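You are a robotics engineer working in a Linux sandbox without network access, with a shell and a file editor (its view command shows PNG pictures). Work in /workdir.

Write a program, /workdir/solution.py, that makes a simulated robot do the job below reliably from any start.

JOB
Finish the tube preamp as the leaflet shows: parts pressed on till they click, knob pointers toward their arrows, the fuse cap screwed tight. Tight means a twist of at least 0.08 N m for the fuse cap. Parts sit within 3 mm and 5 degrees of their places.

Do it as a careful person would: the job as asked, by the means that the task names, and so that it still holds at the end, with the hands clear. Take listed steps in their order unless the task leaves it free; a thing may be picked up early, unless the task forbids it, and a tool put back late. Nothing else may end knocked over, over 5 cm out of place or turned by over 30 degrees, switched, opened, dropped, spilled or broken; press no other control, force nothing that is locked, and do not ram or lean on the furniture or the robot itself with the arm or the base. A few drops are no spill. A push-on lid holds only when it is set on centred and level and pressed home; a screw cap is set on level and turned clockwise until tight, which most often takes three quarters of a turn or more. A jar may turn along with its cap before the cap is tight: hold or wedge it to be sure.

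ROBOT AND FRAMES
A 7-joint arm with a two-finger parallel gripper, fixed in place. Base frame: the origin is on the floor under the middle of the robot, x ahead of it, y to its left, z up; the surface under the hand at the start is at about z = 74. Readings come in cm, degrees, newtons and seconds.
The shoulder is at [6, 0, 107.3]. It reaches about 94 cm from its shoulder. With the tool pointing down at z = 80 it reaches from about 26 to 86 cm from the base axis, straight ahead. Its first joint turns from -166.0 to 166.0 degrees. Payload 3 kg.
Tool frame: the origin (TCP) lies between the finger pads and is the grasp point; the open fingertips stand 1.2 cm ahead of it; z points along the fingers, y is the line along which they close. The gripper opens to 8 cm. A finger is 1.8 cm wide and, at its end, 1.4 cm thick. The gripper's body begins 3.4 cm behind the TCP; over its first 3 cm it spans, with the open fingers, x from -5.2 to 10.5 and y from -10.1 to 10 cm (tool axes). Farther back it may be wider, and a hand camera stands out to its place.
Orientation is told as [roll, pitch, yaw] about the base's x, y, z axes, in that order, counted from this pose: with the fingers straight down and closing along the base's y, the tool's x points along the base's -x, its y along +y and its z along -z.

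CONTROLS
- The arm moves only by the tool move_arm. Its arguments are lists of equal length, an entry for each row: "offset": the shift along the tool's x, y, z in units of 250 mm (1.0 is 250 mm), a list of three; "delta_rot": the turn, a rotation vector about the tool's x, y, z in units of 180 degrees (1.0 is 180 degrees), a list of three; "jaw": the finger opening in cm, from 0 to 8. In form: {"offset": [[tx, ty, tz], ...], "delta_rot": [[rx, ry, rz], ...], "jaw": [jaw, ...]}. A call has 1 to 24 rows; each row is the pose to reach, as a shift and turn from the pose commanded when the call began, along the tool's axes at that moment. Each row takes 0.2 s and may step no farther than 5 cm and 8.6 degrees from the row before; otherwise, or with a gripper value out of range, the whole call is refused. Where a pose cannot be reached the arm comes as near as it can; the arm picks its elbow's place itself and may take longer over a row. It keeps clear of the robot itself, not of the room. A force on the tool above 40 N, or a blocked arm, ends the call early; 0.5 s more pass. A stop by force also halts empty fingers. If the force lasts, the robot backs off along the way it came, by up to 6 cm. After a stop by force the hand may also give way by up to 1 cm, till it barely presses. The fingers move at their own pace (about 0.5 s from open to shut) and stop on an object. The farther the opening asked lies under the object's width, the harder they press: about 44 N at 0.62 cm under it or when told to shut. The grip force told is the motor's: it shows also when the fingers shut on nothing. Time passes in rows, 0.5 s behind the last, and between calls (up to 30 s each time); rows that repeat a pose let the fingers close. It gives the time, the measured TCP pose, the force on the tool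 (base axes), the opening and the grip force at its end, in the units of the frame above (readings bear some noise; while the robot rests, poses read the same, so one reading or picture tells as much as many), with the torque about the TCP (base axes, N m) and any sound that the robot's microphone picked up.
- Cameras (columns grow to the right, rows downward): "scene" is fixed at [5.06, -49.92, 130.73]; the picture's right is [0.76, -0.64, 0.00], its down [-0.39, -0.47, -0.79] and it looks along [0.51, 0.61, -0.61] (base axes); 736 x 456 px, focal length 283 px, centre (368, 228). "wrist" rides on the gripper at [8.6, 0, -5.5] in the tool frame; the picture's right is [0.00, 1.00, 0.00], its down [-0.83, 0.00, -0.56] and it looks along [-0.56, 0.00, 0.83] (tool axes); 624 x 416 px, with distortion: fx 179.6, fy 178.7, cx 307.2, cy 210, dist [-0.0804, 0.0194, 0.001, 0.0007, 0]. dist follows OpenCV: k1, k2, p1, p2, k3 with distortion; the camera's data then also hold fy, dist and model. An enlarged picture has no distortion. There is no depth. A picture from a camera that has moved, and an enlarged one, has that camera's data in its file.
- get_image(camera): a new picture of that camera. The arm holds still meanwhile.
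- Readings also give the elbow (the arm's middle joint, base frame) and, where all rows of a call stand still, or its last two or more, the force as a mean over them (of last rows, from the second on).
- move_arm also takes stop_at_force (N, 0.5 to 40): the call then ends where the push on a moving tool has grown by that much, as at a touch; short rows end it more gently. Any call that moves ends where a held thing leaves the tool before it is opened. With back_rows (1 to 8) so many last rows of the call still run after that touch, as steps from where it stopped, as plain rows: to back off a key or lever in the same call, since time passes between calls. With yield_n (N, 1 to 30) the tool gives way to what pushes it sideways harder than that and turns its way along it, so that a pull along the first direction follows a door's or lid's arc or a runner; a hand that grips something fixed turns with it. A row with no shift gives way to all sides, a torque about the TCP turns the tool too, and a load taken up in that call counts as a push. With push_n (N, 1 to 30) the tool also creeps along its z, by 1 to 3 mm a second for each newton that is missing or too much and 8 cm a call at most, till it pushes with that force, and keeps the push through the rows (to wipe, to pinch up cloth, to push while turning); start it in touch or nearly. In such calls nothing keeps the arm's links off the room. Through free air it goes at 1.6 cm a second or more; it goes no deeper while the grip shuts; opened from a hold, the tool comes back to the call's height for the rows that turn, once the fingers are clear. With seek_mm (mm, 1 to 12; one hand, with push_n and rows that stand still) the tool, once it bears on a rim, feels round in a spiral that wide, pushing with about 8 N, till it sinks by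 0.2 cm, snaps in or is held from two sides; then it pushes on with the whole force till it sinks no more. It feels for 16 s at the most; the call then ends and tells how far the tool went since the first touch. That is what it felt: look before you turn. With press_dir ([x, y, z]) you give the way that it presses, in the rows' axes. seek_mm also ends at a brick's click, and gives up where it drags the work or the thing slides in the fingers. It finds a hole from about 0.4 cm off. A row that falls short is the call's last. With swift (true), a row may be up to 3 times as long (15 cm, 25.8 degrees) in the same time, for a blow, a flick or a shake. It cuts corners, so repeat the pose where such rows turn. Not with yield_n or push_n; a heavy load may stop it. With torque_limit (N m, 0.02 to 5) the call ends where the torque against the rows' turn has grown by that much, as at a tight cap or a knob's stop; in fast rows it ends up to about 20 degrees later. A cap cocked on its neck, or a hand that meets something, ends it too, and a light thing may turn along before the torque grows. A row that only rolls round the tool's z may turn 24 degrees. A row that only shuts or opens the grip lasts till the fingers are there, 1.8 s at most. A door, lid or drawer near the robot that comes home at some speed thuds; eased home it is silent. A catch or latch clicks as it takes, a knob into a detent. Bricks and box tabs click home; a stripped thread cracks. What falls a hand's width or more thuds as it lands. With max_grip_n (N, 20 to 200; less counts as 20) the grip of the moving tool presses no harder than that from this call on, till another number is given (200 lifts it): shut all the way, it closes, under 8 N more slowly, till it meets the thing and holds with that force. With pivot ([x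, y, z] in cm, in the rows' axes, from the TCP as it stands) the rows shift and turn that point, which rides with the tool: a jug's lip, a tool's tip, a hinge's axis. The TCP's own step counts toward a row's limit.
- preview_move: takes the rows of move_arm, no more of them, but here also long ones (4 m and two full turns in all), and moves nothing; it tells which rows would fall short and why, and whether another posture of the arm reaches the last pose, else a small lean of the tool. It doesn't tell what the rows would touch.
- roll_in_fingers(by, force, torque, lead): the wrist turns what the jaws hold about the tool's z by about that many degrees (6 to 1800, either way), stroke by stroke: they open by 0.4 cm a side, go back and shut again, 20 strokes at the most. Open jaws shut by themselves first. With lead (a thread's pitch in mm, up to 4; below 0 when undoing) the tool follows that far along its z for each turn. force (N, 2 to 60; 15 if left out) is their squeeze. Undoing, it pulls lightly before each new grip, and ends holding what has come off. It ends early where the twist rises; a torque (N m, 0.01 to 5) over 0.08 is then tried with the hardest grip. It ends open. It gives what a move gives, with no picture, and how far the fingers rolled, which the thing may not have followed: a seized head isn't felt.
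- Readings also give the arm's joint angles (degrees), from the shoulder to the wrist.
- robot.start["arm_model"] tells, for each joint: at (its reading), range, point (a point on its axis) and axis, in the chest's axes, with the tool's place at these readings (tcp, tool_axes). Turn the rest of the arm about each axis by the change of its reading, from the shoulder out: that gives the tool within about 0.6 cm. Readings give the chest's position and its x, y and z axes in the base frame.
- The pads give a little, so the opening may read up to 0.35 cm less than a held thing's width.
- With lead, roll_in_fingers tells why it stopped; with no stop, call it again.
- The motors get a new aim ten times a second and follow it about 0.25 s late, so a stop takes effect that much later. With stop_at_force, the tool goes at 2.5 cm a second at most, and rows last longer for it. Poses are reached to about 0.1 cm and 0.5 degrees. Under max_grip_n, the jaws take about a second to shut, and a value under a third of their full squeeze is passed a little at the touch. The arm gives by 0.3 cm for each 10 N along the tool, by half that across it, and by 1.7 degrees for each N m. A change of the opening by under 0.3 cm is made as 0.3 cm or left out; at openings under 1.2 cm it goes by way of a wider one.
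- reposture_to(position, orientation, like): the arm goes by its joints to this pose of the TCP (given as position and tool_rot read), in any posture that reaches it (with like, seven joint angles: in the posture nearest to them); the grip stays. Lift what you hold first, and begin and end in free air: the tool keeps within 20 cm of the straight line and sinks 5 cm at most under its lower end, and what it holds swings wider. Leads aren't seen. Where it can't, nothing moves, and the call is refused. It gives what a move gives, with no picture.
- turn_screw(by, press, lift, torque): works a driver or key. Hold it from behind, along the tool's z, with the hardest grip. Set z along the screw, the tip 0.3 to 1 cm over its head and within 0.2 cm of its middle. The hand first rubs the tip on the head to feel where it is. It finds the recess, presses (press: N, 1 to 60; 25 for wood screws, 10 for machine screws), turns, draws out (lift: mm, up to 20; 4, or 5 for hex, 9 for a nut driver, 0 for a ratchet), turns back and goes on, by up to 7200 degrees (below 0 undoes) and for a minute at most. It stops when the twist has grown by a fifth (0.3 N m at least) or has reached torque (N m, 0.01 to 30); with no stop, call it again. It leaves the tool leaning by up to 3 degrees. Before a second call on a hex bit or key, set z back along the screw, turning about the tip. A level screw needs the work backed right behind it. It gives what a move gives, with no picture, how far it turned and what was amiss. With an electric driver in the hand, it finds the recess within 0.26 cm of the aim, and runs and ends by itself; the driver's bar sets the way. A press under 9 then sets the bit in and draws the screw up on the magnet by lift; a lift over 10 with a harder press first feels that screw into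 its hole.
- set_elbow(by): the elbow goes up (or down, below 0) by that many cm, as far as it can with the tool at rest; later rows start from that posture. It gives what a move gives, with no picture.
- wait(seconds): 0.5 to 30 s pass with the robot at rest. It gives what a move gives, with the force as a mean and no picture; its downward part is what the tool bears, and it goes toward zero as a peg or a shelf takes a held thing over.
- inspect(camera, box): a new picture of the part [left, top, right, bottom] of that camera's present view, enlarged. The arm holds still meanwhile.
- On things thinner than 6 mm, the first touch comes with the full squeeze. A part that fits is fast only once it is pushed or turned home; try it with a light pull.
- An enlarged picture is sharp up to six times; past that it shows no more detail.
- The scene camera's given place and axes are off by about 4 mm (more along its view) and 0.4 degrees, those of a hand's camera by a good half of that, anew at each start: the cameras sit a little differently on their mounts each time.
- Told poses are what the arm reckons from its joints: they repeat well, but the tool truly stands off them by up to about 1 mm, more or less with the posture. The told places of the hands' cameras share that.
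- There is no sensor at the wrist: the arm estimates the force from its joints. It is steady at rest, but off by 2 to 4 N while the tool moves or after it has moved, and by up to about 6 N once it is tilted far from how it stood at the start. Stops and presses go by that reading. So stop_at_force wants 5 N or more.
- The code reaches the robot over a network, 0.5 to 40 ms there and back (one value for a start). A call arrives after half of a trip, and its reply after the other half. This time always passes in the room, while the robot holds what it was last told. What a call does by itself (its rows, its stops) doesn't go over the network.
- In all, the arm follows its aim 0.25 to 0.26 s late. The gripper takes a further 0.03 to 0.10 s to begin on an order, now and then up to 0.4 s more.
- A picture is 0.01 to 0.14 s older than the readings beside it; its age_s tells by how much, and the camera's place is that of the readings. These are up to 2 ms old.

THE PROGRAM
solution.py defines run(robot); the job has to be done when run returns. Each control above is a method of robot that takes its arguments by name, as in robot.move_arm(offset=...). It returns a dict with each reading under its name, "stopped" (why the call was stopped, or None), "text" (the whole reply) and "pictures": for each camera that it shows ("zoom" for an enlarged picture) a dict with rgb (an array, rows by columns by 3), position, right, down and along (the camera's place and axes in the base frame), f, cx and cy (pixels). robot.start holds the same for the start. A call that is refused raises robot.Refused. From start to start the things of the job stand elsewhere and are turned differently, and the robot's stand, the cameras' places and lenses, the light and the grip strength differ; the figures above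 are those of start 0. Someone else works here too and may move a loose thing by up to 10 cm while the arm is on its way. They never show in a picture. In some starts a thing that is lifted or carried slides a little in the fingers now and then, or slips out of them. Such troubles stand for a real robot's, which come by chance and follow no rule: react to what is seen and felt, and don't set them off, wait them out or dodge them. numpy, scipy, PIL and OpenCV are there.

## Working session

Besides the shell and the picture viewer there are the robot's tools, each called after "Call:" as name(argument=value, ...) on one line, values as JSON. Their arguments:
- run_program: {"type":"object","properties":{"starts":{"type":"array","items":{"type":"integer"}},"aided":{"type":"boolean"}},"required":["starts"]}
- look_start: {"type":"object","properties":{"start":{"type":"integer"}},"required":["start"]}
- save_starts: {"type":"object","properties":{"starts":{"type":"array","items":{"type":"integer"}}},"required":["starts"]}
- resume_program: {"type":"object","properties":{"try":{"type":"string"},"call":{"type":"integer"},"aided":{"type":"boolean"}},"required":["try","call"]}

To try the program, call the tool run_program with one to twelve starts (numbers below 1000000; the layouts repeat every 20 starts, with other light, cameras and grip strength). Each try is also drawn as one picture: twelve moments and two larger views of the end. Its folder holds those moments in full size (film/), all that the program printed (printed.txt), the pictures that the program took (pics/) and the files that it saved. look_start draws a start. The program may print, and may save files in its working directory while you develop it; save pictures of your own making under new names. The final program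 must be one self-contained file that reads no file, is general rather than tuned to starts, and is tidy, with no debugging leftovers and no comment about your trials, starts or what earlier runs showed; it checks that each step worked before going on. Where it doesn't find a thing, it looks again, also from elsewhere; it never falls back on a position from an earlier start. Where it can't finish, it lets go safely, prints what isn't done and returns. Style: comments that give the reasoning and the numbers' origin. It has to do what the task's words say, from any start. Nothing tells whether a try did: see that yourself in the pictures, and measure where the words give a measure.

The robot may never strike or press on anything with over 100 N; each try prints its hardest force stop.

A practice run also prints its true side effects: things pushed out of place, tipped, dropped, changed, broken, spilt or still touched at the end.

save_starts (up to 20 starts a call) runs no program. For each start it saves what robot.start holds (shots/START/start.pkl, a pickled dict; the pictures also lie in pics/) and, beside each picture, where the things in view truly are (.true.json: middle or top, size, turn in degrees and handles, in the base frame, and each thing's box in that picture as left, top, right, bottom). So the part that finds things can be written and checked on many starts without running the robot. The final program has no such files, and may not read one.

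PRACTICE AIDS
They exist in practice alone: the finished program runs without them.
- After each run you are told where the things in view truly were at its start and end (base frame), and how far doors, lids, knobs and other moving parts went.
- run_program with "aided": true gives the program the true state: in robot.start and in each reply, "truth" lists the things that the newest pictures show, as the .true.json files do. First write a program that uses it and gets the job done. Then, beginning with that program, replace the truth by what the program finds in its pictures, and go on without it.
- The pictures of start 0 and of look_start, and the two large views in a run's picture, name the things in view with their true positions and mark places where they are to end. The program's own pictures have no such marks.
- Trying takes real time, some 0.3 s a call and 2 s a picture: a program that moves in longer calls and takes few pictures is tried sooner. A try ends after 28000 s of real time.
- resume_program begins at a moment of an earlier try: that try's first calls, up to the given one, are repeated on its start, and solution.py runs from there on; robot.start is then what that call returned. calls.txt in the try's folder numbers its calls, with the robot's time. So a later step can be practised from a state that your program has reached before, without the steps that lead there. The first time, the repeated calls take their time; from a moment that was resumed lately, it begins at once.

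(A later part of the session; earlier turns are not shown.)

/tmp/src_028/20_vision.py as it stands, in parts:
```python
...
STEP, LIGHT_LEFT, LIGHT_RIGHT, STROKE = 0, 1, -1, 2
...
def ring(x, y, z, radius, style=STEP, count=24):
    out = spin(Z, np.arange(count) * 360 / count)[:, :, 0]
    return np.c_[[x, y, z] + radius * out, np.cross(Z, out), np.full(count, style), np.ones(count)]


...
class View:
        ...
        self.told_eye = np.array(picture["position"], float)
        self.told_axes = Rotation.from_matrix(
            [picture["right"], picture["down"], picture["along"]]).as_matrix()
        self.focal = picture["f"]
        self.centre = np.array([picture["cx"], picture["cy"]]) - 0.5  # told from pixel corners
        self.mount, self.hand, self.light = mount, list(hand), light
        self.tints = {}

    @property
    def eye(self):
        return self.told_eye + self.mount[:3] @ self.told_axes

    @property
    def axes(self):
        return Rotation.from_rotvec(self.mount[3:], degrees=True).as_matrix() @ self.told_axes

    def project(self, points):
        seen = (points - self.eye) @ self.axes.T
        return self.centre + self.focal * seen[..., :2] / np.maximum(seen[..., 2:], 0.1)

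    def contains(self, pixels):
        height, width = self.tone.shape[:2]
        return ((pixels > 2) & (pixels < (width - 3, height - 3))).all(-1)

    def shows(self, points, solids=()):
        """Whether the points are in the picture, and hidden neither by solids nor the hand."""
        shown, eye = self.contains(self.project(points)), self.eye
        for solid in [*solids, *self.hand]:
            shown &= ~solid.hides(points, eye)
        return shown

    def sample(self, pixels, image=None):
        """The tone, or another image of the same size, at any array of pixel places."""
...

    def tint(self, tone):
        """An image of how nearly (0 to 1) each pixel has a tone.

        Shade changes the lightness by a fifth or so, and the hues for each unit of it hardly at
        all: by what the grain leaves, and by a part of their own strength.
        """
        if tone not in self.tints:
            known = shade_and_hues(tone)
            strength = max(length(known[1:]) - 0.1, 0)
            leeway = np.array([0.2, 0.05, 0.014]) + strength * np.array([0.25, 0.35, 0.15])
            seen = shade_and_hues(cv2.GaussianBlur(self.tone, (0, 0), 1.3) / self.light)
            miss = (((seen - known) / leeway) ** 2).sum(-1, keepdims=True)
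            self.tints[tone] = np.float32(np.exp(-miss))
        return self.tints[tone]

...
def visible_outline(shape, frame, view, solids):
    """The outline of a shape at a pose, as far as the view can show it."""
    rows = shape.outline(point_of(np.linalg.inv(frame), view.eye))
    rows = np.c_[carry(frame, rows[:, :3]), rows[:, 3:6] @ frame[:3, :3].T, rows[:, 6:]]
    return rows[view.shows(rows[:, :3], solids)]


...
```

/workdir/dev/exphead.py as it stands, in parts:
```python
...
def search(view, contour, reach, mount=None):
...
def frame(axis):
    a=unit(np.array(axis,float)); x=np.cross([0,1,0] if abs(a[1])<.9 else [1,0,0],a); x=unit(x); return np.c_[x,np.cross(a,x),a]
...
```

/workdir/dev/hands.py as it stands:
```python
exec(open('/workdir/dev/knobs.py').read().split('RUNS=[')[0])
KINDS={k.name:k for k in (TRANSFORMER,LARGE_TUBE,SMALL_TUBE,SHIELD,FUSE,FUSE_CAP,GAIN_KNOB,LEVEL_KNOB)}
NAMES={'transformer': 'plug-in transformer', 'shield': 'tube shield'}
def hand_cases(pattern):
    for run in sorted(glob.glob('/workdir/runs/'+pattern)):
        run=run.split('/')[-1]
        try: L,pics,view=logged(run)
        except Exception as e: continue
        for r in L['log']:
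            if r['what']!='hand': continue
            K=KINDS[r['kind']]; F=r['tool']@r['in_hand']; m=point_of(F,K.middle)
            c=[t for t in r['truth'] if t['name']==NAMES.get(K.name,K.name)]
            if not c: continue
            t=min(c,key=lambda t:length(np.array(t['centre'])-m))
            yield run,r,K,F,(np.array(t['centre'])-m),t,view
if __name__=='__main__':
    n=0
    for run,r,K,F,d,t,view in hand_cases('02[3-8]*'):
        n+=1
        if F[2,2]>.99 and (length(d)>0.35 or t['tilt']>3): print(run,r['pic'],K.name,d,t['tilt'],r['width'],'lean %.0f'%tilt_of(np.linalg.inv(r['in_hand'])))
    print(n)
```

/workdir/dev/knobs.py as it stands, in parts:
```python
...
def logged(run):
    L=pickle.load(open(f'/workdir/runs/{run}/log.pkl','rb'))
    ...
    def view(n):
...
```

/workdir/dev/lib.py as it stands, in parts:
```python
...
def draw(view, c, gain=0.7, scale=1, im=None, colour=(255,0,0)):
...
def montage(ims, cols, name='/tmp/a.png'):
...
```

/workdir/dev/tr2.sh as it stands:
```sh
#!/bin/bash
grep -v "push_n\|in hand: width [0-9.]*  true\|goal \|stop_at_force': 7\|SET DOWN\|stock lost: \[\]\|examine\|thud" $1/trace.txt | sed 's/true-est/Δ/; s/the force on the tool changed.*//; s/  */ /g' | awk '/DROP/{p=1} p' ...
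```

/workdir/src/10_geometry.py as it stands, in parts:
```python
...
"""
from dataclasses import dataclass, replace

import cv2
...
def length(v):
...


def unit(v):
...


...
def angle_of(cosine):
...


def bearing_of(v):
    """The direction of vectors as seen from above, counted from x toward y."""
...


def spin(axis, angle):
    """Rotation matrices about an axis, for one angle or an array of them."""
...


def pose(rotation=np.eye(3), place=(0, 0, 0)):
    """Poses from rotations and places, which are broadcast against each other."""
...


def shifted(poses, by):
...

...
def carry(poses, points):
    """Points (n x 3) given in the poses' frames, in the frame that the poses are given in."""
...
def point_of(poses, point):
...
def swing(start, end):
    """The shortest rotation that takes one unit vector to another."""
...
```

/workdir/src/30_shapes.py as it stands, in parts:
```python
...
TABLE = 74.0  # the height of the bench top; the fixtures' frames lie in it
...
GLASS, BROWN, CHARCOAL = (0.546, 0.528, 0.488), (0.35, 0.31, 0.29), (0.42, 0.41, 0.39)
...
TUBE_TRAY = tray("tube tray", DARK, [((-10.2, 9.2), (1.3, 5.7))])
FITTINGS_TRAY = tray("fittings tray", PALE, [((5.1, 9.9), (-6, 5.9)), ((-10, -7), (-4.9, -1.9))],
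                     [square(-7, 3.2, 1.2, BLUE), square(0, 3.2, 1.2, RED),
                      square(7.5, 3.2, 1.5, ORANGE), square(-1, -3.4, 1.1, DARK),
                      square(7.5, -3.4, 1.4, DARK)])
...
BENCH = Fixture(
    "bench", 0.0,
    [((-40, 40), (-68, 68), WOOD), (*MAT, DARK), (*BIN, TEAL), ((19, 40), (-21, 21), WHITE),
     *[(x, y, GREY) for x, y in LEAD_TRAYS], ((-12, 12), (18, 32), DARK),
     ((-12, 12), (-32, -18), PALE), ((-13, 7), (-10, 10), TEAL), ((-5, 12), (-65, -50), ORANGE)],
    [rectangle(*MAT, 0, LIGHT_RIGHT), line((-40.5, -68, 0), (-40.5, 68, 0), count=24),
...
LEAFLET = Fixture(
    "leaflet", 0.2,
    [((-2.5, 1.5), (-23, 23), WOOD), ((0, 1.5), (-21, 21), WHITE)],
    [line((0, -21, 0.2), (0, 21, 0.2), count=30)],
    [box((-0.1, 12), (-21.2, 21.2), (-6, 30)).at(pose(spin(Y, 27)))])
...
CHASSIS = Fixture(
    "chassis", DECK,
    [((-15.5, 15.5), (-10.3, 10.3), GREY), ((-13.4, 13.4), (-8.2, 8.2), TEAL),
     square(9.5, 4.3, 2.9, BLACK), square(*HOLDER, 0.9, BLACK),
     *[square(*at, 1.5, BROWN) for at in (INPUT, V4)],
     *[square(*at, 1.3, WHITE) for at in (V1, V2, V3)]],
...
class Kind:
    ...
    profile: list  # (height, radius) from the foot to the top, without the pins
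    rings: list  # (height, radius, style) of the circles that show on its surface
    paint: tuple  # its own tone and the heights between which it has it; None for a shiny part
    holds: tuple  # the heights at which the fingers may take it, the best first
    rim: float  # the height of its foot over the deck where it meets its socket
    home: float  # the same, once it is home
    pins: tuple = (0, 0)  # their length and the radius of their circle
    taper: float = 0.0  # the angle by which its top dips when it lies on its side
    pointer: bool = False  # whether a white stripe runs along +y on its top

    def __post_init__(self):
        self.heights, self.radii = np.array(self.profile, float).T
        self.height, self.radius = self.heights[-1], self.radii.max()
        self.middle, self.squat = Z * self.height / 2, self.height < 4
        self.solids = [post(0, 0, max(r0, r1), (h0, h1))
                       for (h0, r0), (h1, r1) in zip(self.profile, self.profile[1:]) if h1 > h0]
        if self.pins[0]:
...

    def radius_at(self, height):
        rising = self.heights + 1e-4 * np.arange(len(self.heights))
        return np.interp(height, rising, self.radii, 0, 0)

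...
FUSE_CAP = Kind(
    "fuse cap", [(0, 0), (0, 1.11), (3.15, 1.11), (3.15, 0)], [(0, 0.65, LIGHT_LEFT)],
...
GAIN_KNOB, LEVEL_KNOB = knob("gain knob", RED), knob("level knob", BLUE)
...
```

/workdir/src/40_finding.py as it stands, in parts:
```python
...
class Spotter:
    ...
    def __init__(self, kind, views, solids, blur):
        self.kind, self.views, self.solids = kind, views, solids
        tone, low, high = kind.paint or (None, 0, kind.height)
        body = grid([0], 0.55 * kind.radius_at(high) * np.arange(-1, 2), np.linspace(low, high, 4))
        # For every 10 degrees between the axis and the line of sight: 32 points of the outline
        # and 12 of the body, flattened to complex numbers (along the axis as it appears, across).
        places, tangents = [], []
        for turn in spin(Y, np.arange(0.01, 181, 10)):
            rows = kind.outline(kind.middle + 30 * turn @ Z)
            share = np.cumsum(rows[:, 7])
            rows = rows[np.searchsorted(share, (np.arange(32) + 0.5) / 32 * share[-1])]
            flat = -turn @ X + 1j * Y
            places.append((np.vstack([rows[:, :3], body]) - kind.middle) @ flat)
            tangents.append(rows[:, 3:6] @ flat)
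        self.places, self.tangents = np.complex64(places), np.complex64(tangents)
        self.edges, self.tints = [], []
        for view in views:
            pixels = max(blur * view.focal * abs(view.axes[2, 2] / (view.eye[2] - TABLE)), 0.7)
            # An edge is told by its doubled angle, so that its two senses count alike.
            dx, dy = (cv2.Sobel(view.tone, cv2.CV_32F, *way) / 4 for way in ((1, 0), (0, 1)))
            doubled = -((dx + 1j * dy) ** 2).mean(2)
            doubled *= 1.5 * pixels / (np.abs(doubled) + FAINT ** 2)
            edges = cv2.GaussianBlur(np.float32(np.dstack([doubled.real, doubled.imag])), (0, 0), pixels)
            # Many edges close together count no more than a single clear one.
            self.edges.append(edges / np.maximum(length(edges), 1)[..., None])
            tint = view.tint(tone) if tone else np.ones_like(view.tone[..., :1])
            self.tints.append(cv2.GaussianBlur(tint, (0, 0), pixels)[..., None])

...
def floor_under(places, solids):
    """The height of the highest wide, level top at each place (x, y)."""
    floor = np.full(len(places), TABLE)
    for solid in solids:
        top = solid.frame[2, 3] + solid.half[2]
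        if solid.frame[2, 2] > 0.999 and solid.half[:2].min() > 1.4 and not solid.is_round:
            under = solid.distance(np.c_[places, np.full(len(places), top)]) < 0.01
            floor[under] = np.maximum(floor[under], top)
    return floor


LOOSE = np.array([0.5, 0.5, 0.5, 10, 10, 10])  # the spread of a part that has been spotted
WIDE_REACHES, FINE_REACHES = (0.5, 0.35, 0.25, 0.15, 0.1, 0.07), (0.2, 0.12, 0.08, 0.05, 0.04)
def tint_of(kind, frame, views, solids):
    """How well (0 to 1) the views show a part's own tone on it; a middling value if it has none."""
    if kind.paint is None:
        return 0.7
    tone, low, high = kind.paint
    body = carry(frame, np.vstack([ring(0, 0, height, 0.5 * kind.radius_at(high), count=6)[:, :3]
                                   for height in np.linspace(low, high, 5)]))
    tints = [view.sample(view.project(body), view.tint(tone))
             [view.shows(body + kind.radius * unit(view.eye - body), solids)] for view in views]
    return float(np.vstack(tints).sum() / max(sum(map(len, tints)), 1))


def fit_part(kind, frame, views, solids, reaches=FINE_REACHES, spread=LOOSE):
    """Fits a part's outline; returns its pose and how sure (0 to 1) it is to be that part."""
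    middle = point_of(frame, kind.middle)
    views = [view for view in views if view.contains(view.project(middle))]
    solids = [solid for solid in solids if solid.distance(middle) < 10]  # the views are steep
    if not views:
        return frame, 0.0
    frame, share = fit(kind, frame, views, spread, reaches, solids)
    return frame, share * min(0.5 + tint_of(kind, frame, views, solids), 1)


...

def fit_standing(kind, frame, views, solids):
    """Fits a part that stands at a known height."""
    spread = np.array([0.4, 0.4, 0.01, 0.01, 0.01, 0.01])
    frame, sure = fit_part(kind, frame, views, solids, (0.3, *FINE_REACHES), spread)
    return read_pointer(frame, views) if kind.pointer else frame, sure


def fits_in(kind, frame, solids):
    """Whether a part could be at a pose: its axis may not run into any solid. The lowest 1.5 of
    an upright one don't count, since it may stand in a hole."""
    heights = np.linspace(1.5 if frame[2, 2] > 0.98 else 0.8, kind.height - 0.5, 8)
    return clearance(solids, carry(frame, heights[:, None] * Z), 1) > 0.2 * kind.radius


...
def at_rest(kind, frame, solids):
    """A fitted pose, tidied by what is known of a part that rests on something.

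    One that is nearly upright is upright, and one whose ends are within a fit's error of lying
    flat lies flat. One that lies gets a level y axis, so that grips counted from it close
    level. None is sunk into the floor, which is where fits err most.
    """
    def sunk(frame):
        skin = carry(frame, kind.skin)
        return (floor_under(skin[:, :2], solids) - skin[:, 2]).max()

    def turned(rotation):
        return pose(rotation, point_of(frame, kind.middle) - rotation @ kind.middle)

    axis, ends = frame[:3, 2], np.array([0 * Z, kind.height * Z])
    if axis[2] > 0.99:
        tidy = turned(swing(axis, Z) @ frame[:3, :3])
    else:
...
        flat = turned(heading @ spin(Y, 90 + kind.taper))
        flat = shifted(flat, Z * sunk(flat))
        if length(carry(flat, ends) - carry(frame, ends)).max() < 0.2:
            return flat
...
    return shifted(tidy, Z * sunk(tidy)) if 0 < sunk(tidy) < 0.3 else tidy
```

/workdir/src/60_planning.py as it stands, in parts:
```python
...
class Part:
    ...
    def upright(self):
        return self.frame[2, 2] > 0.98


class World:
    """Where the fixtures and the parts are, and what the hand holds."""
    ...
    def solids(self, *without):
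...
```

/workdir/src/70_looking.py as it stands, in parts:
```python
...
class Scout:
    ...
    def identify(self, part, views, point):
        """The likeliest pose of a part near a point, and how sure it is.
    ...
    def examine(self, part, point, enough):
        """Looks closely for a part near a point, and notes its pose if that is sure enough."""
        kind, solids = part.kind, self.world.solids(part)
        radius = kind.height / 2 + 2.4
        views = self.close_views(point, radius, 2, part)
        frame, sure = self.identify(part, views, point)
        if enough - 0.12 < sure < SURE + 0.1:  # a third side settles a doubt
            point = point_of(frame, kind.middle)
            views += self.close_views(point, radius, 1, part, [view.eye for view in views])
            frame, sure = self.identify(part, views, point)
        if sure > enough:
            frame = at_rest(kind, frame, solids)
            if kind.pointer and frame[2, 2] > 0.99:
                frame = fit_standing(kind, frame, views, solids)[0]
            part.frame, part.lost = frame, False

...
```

```bash
cd /workdir; export OMP_NUM_THREADS=1; cat > dev/ident.py <<'EOF'
# examine() cases of logged runs, for offline tuning of identify
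exec(open('/workdir/dev/hands.py').read().split("if __name__")[0])
import re
FX={f.name:f for f in (BENCH,CHASSIS,TUBE_TRAY,FITTINGS_TRAY,LEAFLET)}
def cases(run):
    L,pics,view=logged(run); lines=open(f'/workdir/runs/{run}/trace.txt').read().split('\n'); prev=None
    for i,l in enumerate(lines):
        m=re.match(r'\[c\d+ p(\d+) t\d+\]\s+examine (.*?) \[',l)
        if not m: continue
        n=int(m[1]); K=KINDS[m[2]]; k=int(lines[i-1].split()[2]); ns=list(range(n-k+1,n+1))
        r=pics[ns[0]]
        if 'point' not in r: continue
        w=World(); w.fixtures={FX[a]:F for a,F in L['fixtures'].items()}
        w.parts=[Part(KINDS[a],F,lost,False,so) for a,F,lost,so,held in r['parts']]
        part=next((p for p in w.parts if p.kind is K and p.lost),None)
        if part is None: continue
        T=[t for q in ns for t in pics[q]['truth'] if t['name']==NAMES.get(K.name,K.name)]
        t=min(T,key=lambda t:length(np.array(t['centre'])-r['point'])) if T else None
        yield dict(run=run,ns=ns,K=K,w=w,part=part,point=r['point'],t=t,view=view,old=lines[i-1].strip())
class S0(Scout):
    def __init__(s,w): s.world=w
EOF
cat > /tmp/t.py <<'EOF'
exec(open('/workdir/dev/ident.py').read())
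ims=[]
C=[c for r in ('029_start24','029_start27') for c in cases(r) if c['K'] is FUSE_CAP]
for c in [C[i] for i in (1,2,7,8,9,10,12,15)]:
    V=[c['view'](n) for n in c['ns'][:2]]; F,s=S0(c['w']).identify(c['part'],V,c['point']); print(c['run'],c['ns'],'%.2f'%s,point_of(F,FUSE_CAP.middle),c['t'] and (c['t']['centre'],c['t']['tilt']))
    for v in V:
        im=draw(v,visible_outline(FUSE_CAP,F,v,c['w'].solids())[::2],gain=.55); ims.append(cv2.resize(im,None,fx=400/im.shape[1],fy=400/im.shape[1],interpolation=cv2.INTER_AREA))
montage(ims,4)
EOF
python3 /tmp/t.py
```

```text
029_start24 [47, 48] 0.60 [44.25 11.31 75.11] ([44.2, 11.3, 75.2], 90)
029_start24 [50, 51] 0.52 [56.74 29.59 75.46] ([54.2, 29.7, 80.4], 0)
029_start24 [67, 68] 0.56 [54.15 29.82 80.3 ] ([54.2, 29.7, 80.4], 0)
029_start27 [31, 32] 0.56 [41.54  9.29 75.21] ([41.5, 9.3, 75.2], 90)
029_start27 [34, 35] 0.51 [51.59 10.45 75.18] ([54.4, 11.5, 80.4], 180)
029_start27 [37, 38, 39] 0.35 [53.77 11.01 80.54] ([54.5, 11.5, 80.4], 180)
029_start27 [45, 46, 47] 0.39 [42.84 19.9  74.46] ([54.5, 11.5, 80.4], 180)
029_start27 [58, 59, 60] 0.50 [32.86  8.27 75.  ] ([54.5, 11.5, 80.4], 180)
```

View /tmp/a.png

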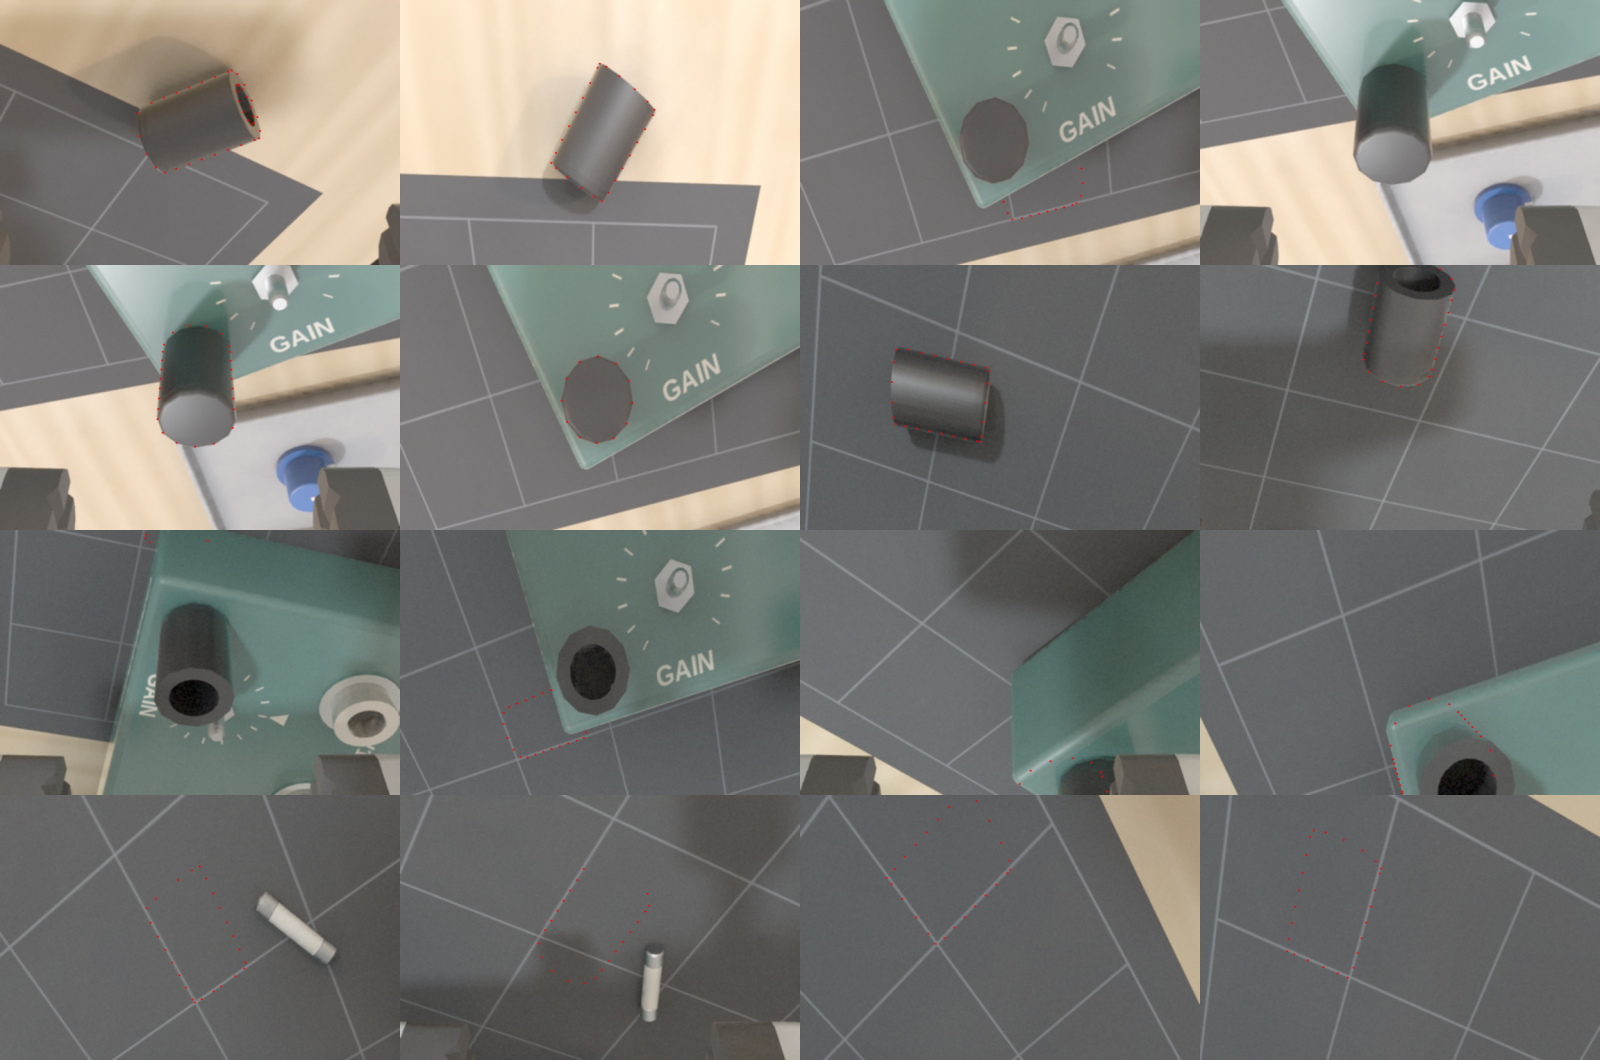

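```bash
cd /workdir; python3 - <<'EOF'
def sub(f, a, b):
    s=open(f).read(); assert s.count(a)==1, (f,a); open(f,'w').write(s.replace(a,b))
sub('src/10_geometry.py','from dataclasses import dataclass, replace\n','from copy import copy\nfrom dataclasses import dataclass, replace\nfrom functools import cached_property\n')
f='src/20_vision.py'
sub(f,'''    def project(self, points):''','''    @property
    def scale(self):
        """Pixels to the cm, on the bench in the middle of the picture."""
        return self.focal * abs(self.axes[2, 2] / (self.eye[2] - TABLE))

    @cached_property
    def plain(self):
        """This view without its thin light lines: the mat's grid mimics a dark part's edges."""
        size = 2 * int(0.14 * self.scale) + 3
        plain = copy(self)
        plain.tints = {}
        plain.tone = cv2.morphologyEx(self.tone, cv2.MORPH_OPEN,
                                      cv2.getStructuringElement(cv2.MORPH_ELLIPSE, (size, size)))
        return plain

    def project(self, points):''')
sub(f,'def tint(self, tone):','def tint(self, tone, gloss):')
sub(f,'''        all: by what the grain leaves, and by a part of their own strength.
''','''        all: by what the grain leaves, and by a part of their own strength. Reflections change
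        all three by the factor `gloss` more.
''')
sub(f,'miss = (((seen - known) / leeway) ** 2)','miss = (((seen - known) / leeway / gloss) ** 2)')
f='src/30_shapes.py'
sub(f,'''(3.15, 0)], [(0, 0.65, LIGHT_LEFT)],
    (CHARCOAL, 0.5, 2.8), holds=(2.6, 1.9), rim=1.8, home=0.55)''','''(3.15, 0)], [], (CHARCOAL, 0.5, 2.8),
    holds=(2.6, 1.9), rim=1.8, home=0.55, gloss=2.5)''')
sub(f,'''    pointer: bool = False''','''    gloss: float = 1.0  # by how much reflections widen the range of its tone
    pointer: bool = False''')
sub(f,'''    def radius_at(''','''    def prepared(self, views):
        return [view.plain for view in views] if self is FUSE_CAP else views

    def radius_at(''')
f='src/40_finding.py'
sub(f,'self.kind, self.views, self.solids = kind, views, solids','self.kind, self.views, self.solids = kind, kind.prepared(views), solids')
sub(f,'''        for view in views:
            pixels = max(blur * view.focal * abs(view.axes[2, 2] / (view.eye[2] - TABLE)), 0.7)''','''        for view in self.views:
            pixels = max(blur * view.scale, 0.7)''')
sub(f,'view.tint(tone) if tone','view.tint(tone, kind.gloss) if tone')
sub(f,'view.tint(tone))','view.tint(tone, kind.gloss))')
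sub(f,'views = [view for view in views if view.contains(view.project(middle))]','views = [view for view in kind.prepared(views) if view.contains(view.project(middle))]')
sub(f,'''def fit_standing(''','''def read_ends(frame, views, solids):
    """The cap's pose with its ends the right way round, which its outline does not tell.

    The hole in its foot is about half as light as the face round it; its top is even.
    """
    flipped = frame @ pose(spin(X, 180), FUSE_CAP.height * Z)
    centre, rim = (ring(0, 0, 0, radius, count=12)[:, :3] for radius in (0.3, 0.87))

    def hollowness(frame):
        total = 0.0
        for view in views:
            facing = unit(frame[:3, 3] - view.eye) @ frame[:3, 2]
            if facing > 0.15 and view.shows(carry(frame, centre), solids).all():
                inner, outer = (np.median(view.sample(view.project(carry(frame, points))))
                                for points in (centre, rim))
                total += facing * (0.85 - inner / outer)
        return total

    return max(frame, flipped, key=hollowness)


def fit_standing(''')
sub('src/70_looking.py','''            frame = at_rest(kind, frame, solids)
''','''            frame = at_rest(kind, read_ends(frame, views, solids) if kind is FUSE_CAP else frame, solids)
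''')
EOF
cat > dev/test_ident.py <<'EOF'
exec(open('/workdir/dev/ident.py').read())
import multiprocessing as mp
def job(a):
    run,k,part=a; out=[]
    for c in [c for c in cases(run) if re.search(sys.argv[1],c['K'].name)][:40][part::4]:
        K=c['K']; V=[c['view'](n) for n in c['ns']]; F,s=S0(c['w']).identify(c['part'],V,c['point']); t=c['t']
        near=bool(t) and length((np.array(t['centre'])-c['point'])[:2])<2.5
        if F is None: out.append((run,c['ns'],K.name,near,0,9,t and t['tilt'],0,c['old'][9:13])); continue
        if K is FUSE_CAP: F=read_ends(F,V,c['w'].solids())
        e=length(np.array(t['centre'])-point_of(F,K.middle)) if t else 99
        out.append((run,c['ns'],K.name,near,s,e,t and t['tilt'],angle_of(F[2,2]),c['old'][9:13],point_of(F,K.middle)))
    return out
if __name__=='__main__':
    cv2.setNumThreads(1)
    runs=[f.split('/')[-1] for p in sys.argv[2:] for f in sorted(glob.glob('/workdir/runs/'+p))]
    with mp.Pool(2) as pl: R=sum(pl.map(job,[(r,0,k) for r in runs for k in range(4)],1),[])
    for r in sorted(R):
        if r[3] or r[5]<.6 or r[4]>.3: print(r[0][2:],r[1],r[2],'near' if r[3] else 'GHOST' if r[5]>.6 else 'far','%.2f (was %s) err %.2f tilt %s/%.0f'%(r[4],r[8],r[5],r[6],r[7]),r[9] if r[5]>.6 and len(r)>9 else '')
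    print('ghosts',np.sort([r[4] for r in R if not r[3] and r[5]>.6]))
EOF
export OMP_NUM_THREADS=1; time python3 dev/test_ident.py cap '029*' '028*' '027*'
```

```text
7_start21 [198, 199] fuse cap near 0.69 (was 0.59) err 0.10 tilt 0/2 
8_start20 [31, 32] fuse cap near 0.67 (was 0.72) err 0.09 tilt 90/92 
8_start20 [34, 35] fuse cap near 0.52 (was 0.58) err 0.10 tilt 90/88 
8_start20 [37, 38] fuse cap near 0.52 (was 0.61) err 0.11 tilt 90/91 
8_start20 [40, 41] fuse cap near 0.74 (was 0.81) err 0.05 tilt 90/92 
8_start20 [133, 134, 135] fuse cap near 0.43 (was 0.43) err 0.10 tilt 89/90 
8_start29 [39, 40, 41] fuse cap near 0.51 (was 0.45) err 0.11 tilt 90/89 
8_start29 [43, 44] fuse cap near 0.83 (was 0.83) err 0.11 tilt 89/91 
8_start29 [51, 52, 53] fuse cap near 0.51 (was 0.20) err 0.05 tilt 180/180 
8_start29 [66, 67] fuse cap near 0.51 (was 0.20) err 0.08 tilt 180/179 
8_start29 [68, 69] fuse cap GHOST 0.32 (was 0.17) err 14.14 tilt 180/94 [ 52.23 -20.56  74.84]
8_start29 [82, 83] fuse cap near 0.47 (was 0.17) err 0.06 tilt 180/179 
9_start22 [48, 49] fuse cap near 0.61 (was 0.72) err 0.27 tilt 0/9 
9_start24 [47, 48] fuse cap near 0.59 (was 0.60) err 0.09 tilt 90/90 
9_start24 [50, 51] fuse cap near 0.81 (was 0.52) err 0.14 tilt 0/1 
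9_start24 [53, 54] fuse cap GHOST 0.30 (was 0.53) err 0.80 tilt 0/57 [54.66 30.13 80.9 ]
9_start24 [67, 68] fuse cap near 0.82 (was 0.56) err 0.15 tilt 0/0 
9_start27 [31, 32] fuse cap near 0.41 (was 0.56) err 0.05 tilt 90/92 
9_start27 [34, 35] fuse cap near 0.51 (was 0.51) err 0.07 tilt 180/175 
9_start27 [43, 44] fuse cap near 0.37 (was 0.21) err 0.43 tilt 180/179 
9_start30 [40, 41, 42] fuse cap far 0.54 (was 0.28) err 0.09 tilt 90/89 
9_start30 [96, 97, 98] fuse cap GHOST 0.34 (was 0.49) err 26.27 tilt 90/93 [53.03 25.09 84.09]
9_start30 [142, 143, 144] fuse cap GHOST 0.34 (was 0.34) err 44.88 tilt 90/90 [53.34  4.12 74.36]
ghosts [0.   0.   0.   0.   0.   0.   0.01 0.01 0.01 0.01 0.02 0.02 0.02 0.03 0.04 0.04 0.04 0.04 0.05 0.05 0.06 0.06 0.07 0.07 0.07 0.08 0.1  0.11 0.11 0.13 0.13
 0.13 0.13 0.13 0.13 0.14 0.14 0.14 0.14 0.17 0.17 0.17 0.17 0.19 0.19 0.19 0.2  0.2  0.21 0.21 0.22 0.22 0.23 0.24 0.24 0.25 0.25 0.26 0.27 0.28 0.3  0.32
 0.34 0.34]
real	0m51.872s
user	1m41.212s
sys	0m0.782s
```

```bash
cd /workdir; python3 - <<'EOF'
def sub(f, a, b):
    s=open(f).read(); assert s.count(a)==1, (f,a); open(f,'w').write(s.replace(a,b))
f='src/40_finding.py'
s=open(f).read(); i=s.index('    axis, ends = frame[:3, 2]')
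s=s[:i]+'''    axis, ends = frame[:3, 2], np.array([0 * Z, kind.height * Z])
    if abs(axis[2]) > UPRIGHT:
        tidy = turned(swing(axis, np.sign(axis[2]) * Z) @ frame[:3, :3])
        return shifted(tidy, Z * sunk(tidy)) if abs(sunk(tidy)) < 0.3 else tidy
    heading = spin(Z, bearing_of(axis))
    flat = turned(heading @ spin(Y, 90 + kind.taper))
    flat = shifted(flat, Z * sunk(flat))
    if length(carry(flat, ends) - carry(frame, ends)).max() < 0.3:
        return flat
    tidy = turned(heading @ spin(Y, angle_of(axis[2])))
    return shifted(tidy, Z * sunk(tidy)) if 0 < sunk(tidy) < 0.3 else tidy
'''
open(f,'w').write(s)
sub(f,'One that is nearly upright is upright,','One that nearly stands on an end does so,')
sub(f,'1.5 if frame[2, 2] > 0.98','1.5 if frame[2, 2] > UPRIGHT')
sub(f,'LOOSE = np.array','UPRIGHT = 0.98  # the cosine of 11 degrees, which is as far as fits of standing parts err\nLOOSE = np.array')
sub('src/60_planning.py','self.frame[2, 2] > 0.98','self.frame[2, 2] > UPRIGHT')
sub('src/70_looking.py','frame[2, 2] > 0.99','frame[2, 2] > UPRIGHT')
EOF
sed 's/true-est/Δ/; s/  */ /g' runs/029_start27/trace.txt | awk '/DROP/{exit} {print}' | tail -12 | cut -c1-150; dev/tr2.sh runs/029_start30 | grep -v "roll_in\|identify" | uniq | cut -c1-135 | head -60
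```

```text
 identify 0.68 2 [65.39 57.86 75. ] Δ [0.11 0.04 0.1 ] tilt 90/91
[c100 p28 t115] examine small tube [65.62 57.71 75.39] True Δ [0.11 0.04 0.05] tilt 90/90
[c100 p28 t115] TAKE fuse [ 54.45 -10.13 76.1 ] lean 20 tilt 20 short 0.00 open 3.00 room 0.35
 refit fuse True shift [ 0.01 0.03 -0. ] turn 0.0 Δ [-0.06 0. 0. ] tilt 0/0
 ! follow short None [ -36.8 28.3 37.8 165.9 -39.1 -33.1 -208.3] miss [-0.14 0.04 -3.24] [-0.45 0.09 -0.41]
[c113 p29 t139] TROUBLE the hand did not get where it was sent
RESULT fuse gave up the hand did not get where it was sent
[c116 p29 t143] TAKE fuse cap [ 61.93 -10.24 76.07] lean 10 tilt 10 short 0.00 open 4.62 room 0.35
 ! follow short None [ -19.7 15.1 25.5 127.9 -163.5 -32.8 -19. ] miss [ 17. -20.84 0.12] [-28.76 21.01 159.07]
 ! follow short None [ -19.5 14.7 25.4 127.9 -163.5 -33.3 -18.9] miss [ 0.11 -0.07 12.9 ] [0.07 0.15 0.17]
 . 119 reposture_to {} [61.91, -10.26, 104.01] foot 0.00 F [-0.7, -1.6, -1.0] w 4.58 
 refit fuse cap True shift [-0.01 -0.04 -0. ] turn 0.0 Δ [-0.03 -0.02 0.03] tilt 0/0
 DROP fuse [40.26 5.81 74. ]
[c126 p31 t155] TAKE fuse [40.83 6.51 74.45] lean 91 tilt 5 short 1.00 open 2.35 room -0.02
 refit fuse True shift [ 0.05 0.06 -0.25] turn 3.5 Δ [-0.08 0.03 0.1 ] tilt 90/92
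[c154 p34 t202] TAKE fuse [53.5 25.11 85.4 ] lean 0 tilt 0 short 0.00 open 3.00 room 0.35
 refit fuse True shift [-0. 0.07 -0. ] turn 0.0 Δ [-0.09 0.02 0. ] tilt 180/0
[c164 p35 t216] INSTALL (9.5, -4)
 refit fuse True shift [ 0.04 0.02 -0. ] turn 0.0 Δ [-0.11 0.08 0. ] tilt 180/0
RESULT fuse DONE True False Δ [-0.07 0.1 0. ] tilt 180/0
[c182 p38 t234] TAKE fuse cap [ 67.99 -10.58 76.07] lean 10 tilt 10 short 0.00 open 4.62 room 0.35
 refit fuse cap True shift [ 0.01 0.02 -0. ] turn 0.0 Δ [0.01 0.16 0.03] tilt 0/0
 DROP fuse cap [40.27 45.81 74. ]
[c216 p42 t290] scan [40.7 46.2 76.38] 14
[c327 p66 t420] scan [40.7 46.2 76.38] 25
[c372 p81 t481] TAKE fuse cap [60.69 34.32 75.65] lean 90 tilt 12 short 0.64 open 5.03 room 0.15
 refit fuse cap False shift [-0.03 -0.11 -0.07] turn 2.1 Δ [-17.16 13.69 -0.38] tilt 90/65
[c391 p85 t507] TROUBLE the fuse cap was not as it had been seen
[c391 p85 t507] TAKE fuse cap [61.36 34.32 75.41] lean 90 tilt 2 short 0.65 open 4.56 room 0.01
 refit fuse cap False shift [ 0.15 -0.19 -0.17] turn 1.8 Δ [-18.02 13.77 -0.04] tilt 90/91
[c404 p88 t528] TROUBLE the fuse cap was not as it had been seen
[c404 p88 t528] TAKE fuse cap [61.42 34.3 75.35] lean 90 tilt 1 short 0.62 open 4.43 room -0.01
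 refit fuse cap False shift [ 0.04 -0.15 -0.12] turn 0.4 Δ [-17.95 13.75 -0.04] tilt 90/89
[c415 p89 t552] TROUBLE the fingers did not get hold of the fuse cap
[c430 p92 t569] scan [61.42 34.3 75.35] 14
[c457 p98 t611] TROUBLE no grip can be had on the fuse cap
[c469 p101 t631] scan [48.2 27.15 75.57] 14
[c578 p125 t767] scan [48.2 27.15 75.57] 25
[c623 p140 t836] TAKE fuse cap [51.09 5.06 75.11] lean 86 tilt 6 short 0.80 open 3.76 room 0.21
 refit fuse cap False shift [0.04 0.36 0.02] turn 2.2 Δ [-7.63 42.48 0.07] tilt 90/92
[c641 p144 t857] scan [51.09 5.06 75.11] 14
[c724 p162 t966] TROUBLE the fuse cap was not as it had been seen
[c724 p162 t966] TAKE fuse cap [56.23 5.43 74.43] lean 78 tilt 11 short 0.88 open 3.81 room -0.14
 refit fuse cap True shift [-0.03 0. 0.04] turn 0.3 Δ [-12.7 42.47 0.73] tilt 90/89
 . 730 {'stop_at_force': 10} [55.06, 5.4, 75.42] foot 0.00 F [1.2, -1.9, 0.3] w 3.72 stopped in row 4: 
 . 732 {'max_grip_n': 45} [55.1, 5.28, 75.38] foot 0.00 F [-1.26, -3.29, 5.92] w 1.88 stopped in row 1: the force on the tool passed it
[c734 p163 t987] TROUBLE the fuse cap slipped out of the fingers
[c748 p166 t999] scan [56.21 5.56 76.38] 14
[c842 p187 t1112] TAKE fuse cap [45.56 10.65 75.42] lean 90 tilt 12 short 0.51 open 4.72 room 0.35
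 refit fuse cap True shift [-0.29 0.15 -0.08] turn 2.3 Δ [-1.77 37.1 -0.14] tilt 90/90
[c852 p188 t1130] TROUBLE the fingers did not get hold of the fuse cap
RESULT fuse cap None False True Δ [-2.06 37.25 -0.22] tilt 90/88
[c852 p188 t1130] TAKE gain knob [68.98 -4. 75.49] lean 10 tilt 10 short 0.00 open 5.30 room 0.35
 refit gain knob True shift [-0. 0.02 -0. ] turn 0.0 Δ [0.02 0.17 0.01] tilt 0/0 yaw -90.0/-89.9
 DROP gain knob [40.27 45.81 74. ]
[c879 p191 t1169] scan [39.49 46.15 75.8 ] 14
[c915 p199 t1210] scan [45.56 10.65 75.42] 14
[c938 p204 t1245] TAKE gain knob [36.32 50.39 75.12] lean 145 tilt 28 short 0.22 open 4.45 room 0.35
 refit gain knob True shift [-0.04 0.01 -0.16] turn 2.2 Δ [-0.17 0.1 0.04] tilt 180/173 yaw 153.0/145.0
[c965 p207 t1292] TAKE gain knob [40.43 45.53 75.28] lean 90 tilt 12 short 0.72 open 4.44 room 0.35
 refit gain knob True shift [-0.11 -0.06 -0.3 ] turn 1.1 Δ [-0.01 0.12 0.22] tilt 101/101 yaw 159.0/-136.1
[c992 p210 t1334] TAKE gain knob [52.75 25.07 84.8 ] lean 0 tilt 0 short 0.00 open 5.30 room 0.35
 refit gain knob True shift [ 0.01 0.02 -0. ] turn 0.2 Δ [-0.06 0.11 0. ] tilt 0/0 yaw -43.0/-43.3
[c1001 p211 t1345] INSTALL (-8.5, -5)
 refit gain knob True shift [-0.03 -0.04 -0. ] turn 1.2 Δ [-0.03 0.09 0.01] tilt 0/0 yaw 118.0/117.8
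RESULT gain knob DONE True False Δ [-0.06 0.05 0. ] tilt 0/0 yaw 118.0/117.8
[c1023 p214 t1374] TAKE level knob [61.98 -4. 75.49] lean 20 tilt 20 short 0.00 open 4.30 room 0.35
 refit level knob True shift [ 0.08 0.01 -0.01] turn 0.0 Δ [-0.06 0.19 0.02] tilt 0/0 yaw -90.0/-89.8
 DROP level knob [42.26 9.81 74. ]
[c1050 p217 t1416] scan [41.47 9.93 75.8 ] 14
[c1072 p222 t1440] TAKE level knob [46.8 14.66 75.28] lean 79 tilt 23 short 0.81 open 3.57 room 0.12
 refit level knob True shift [ 0.06 -0.04 -0.18] turn 0.2 Δ [-0.06 -0.02 0.1 ] tilt 101/102 yaw 172.0/77.0
```

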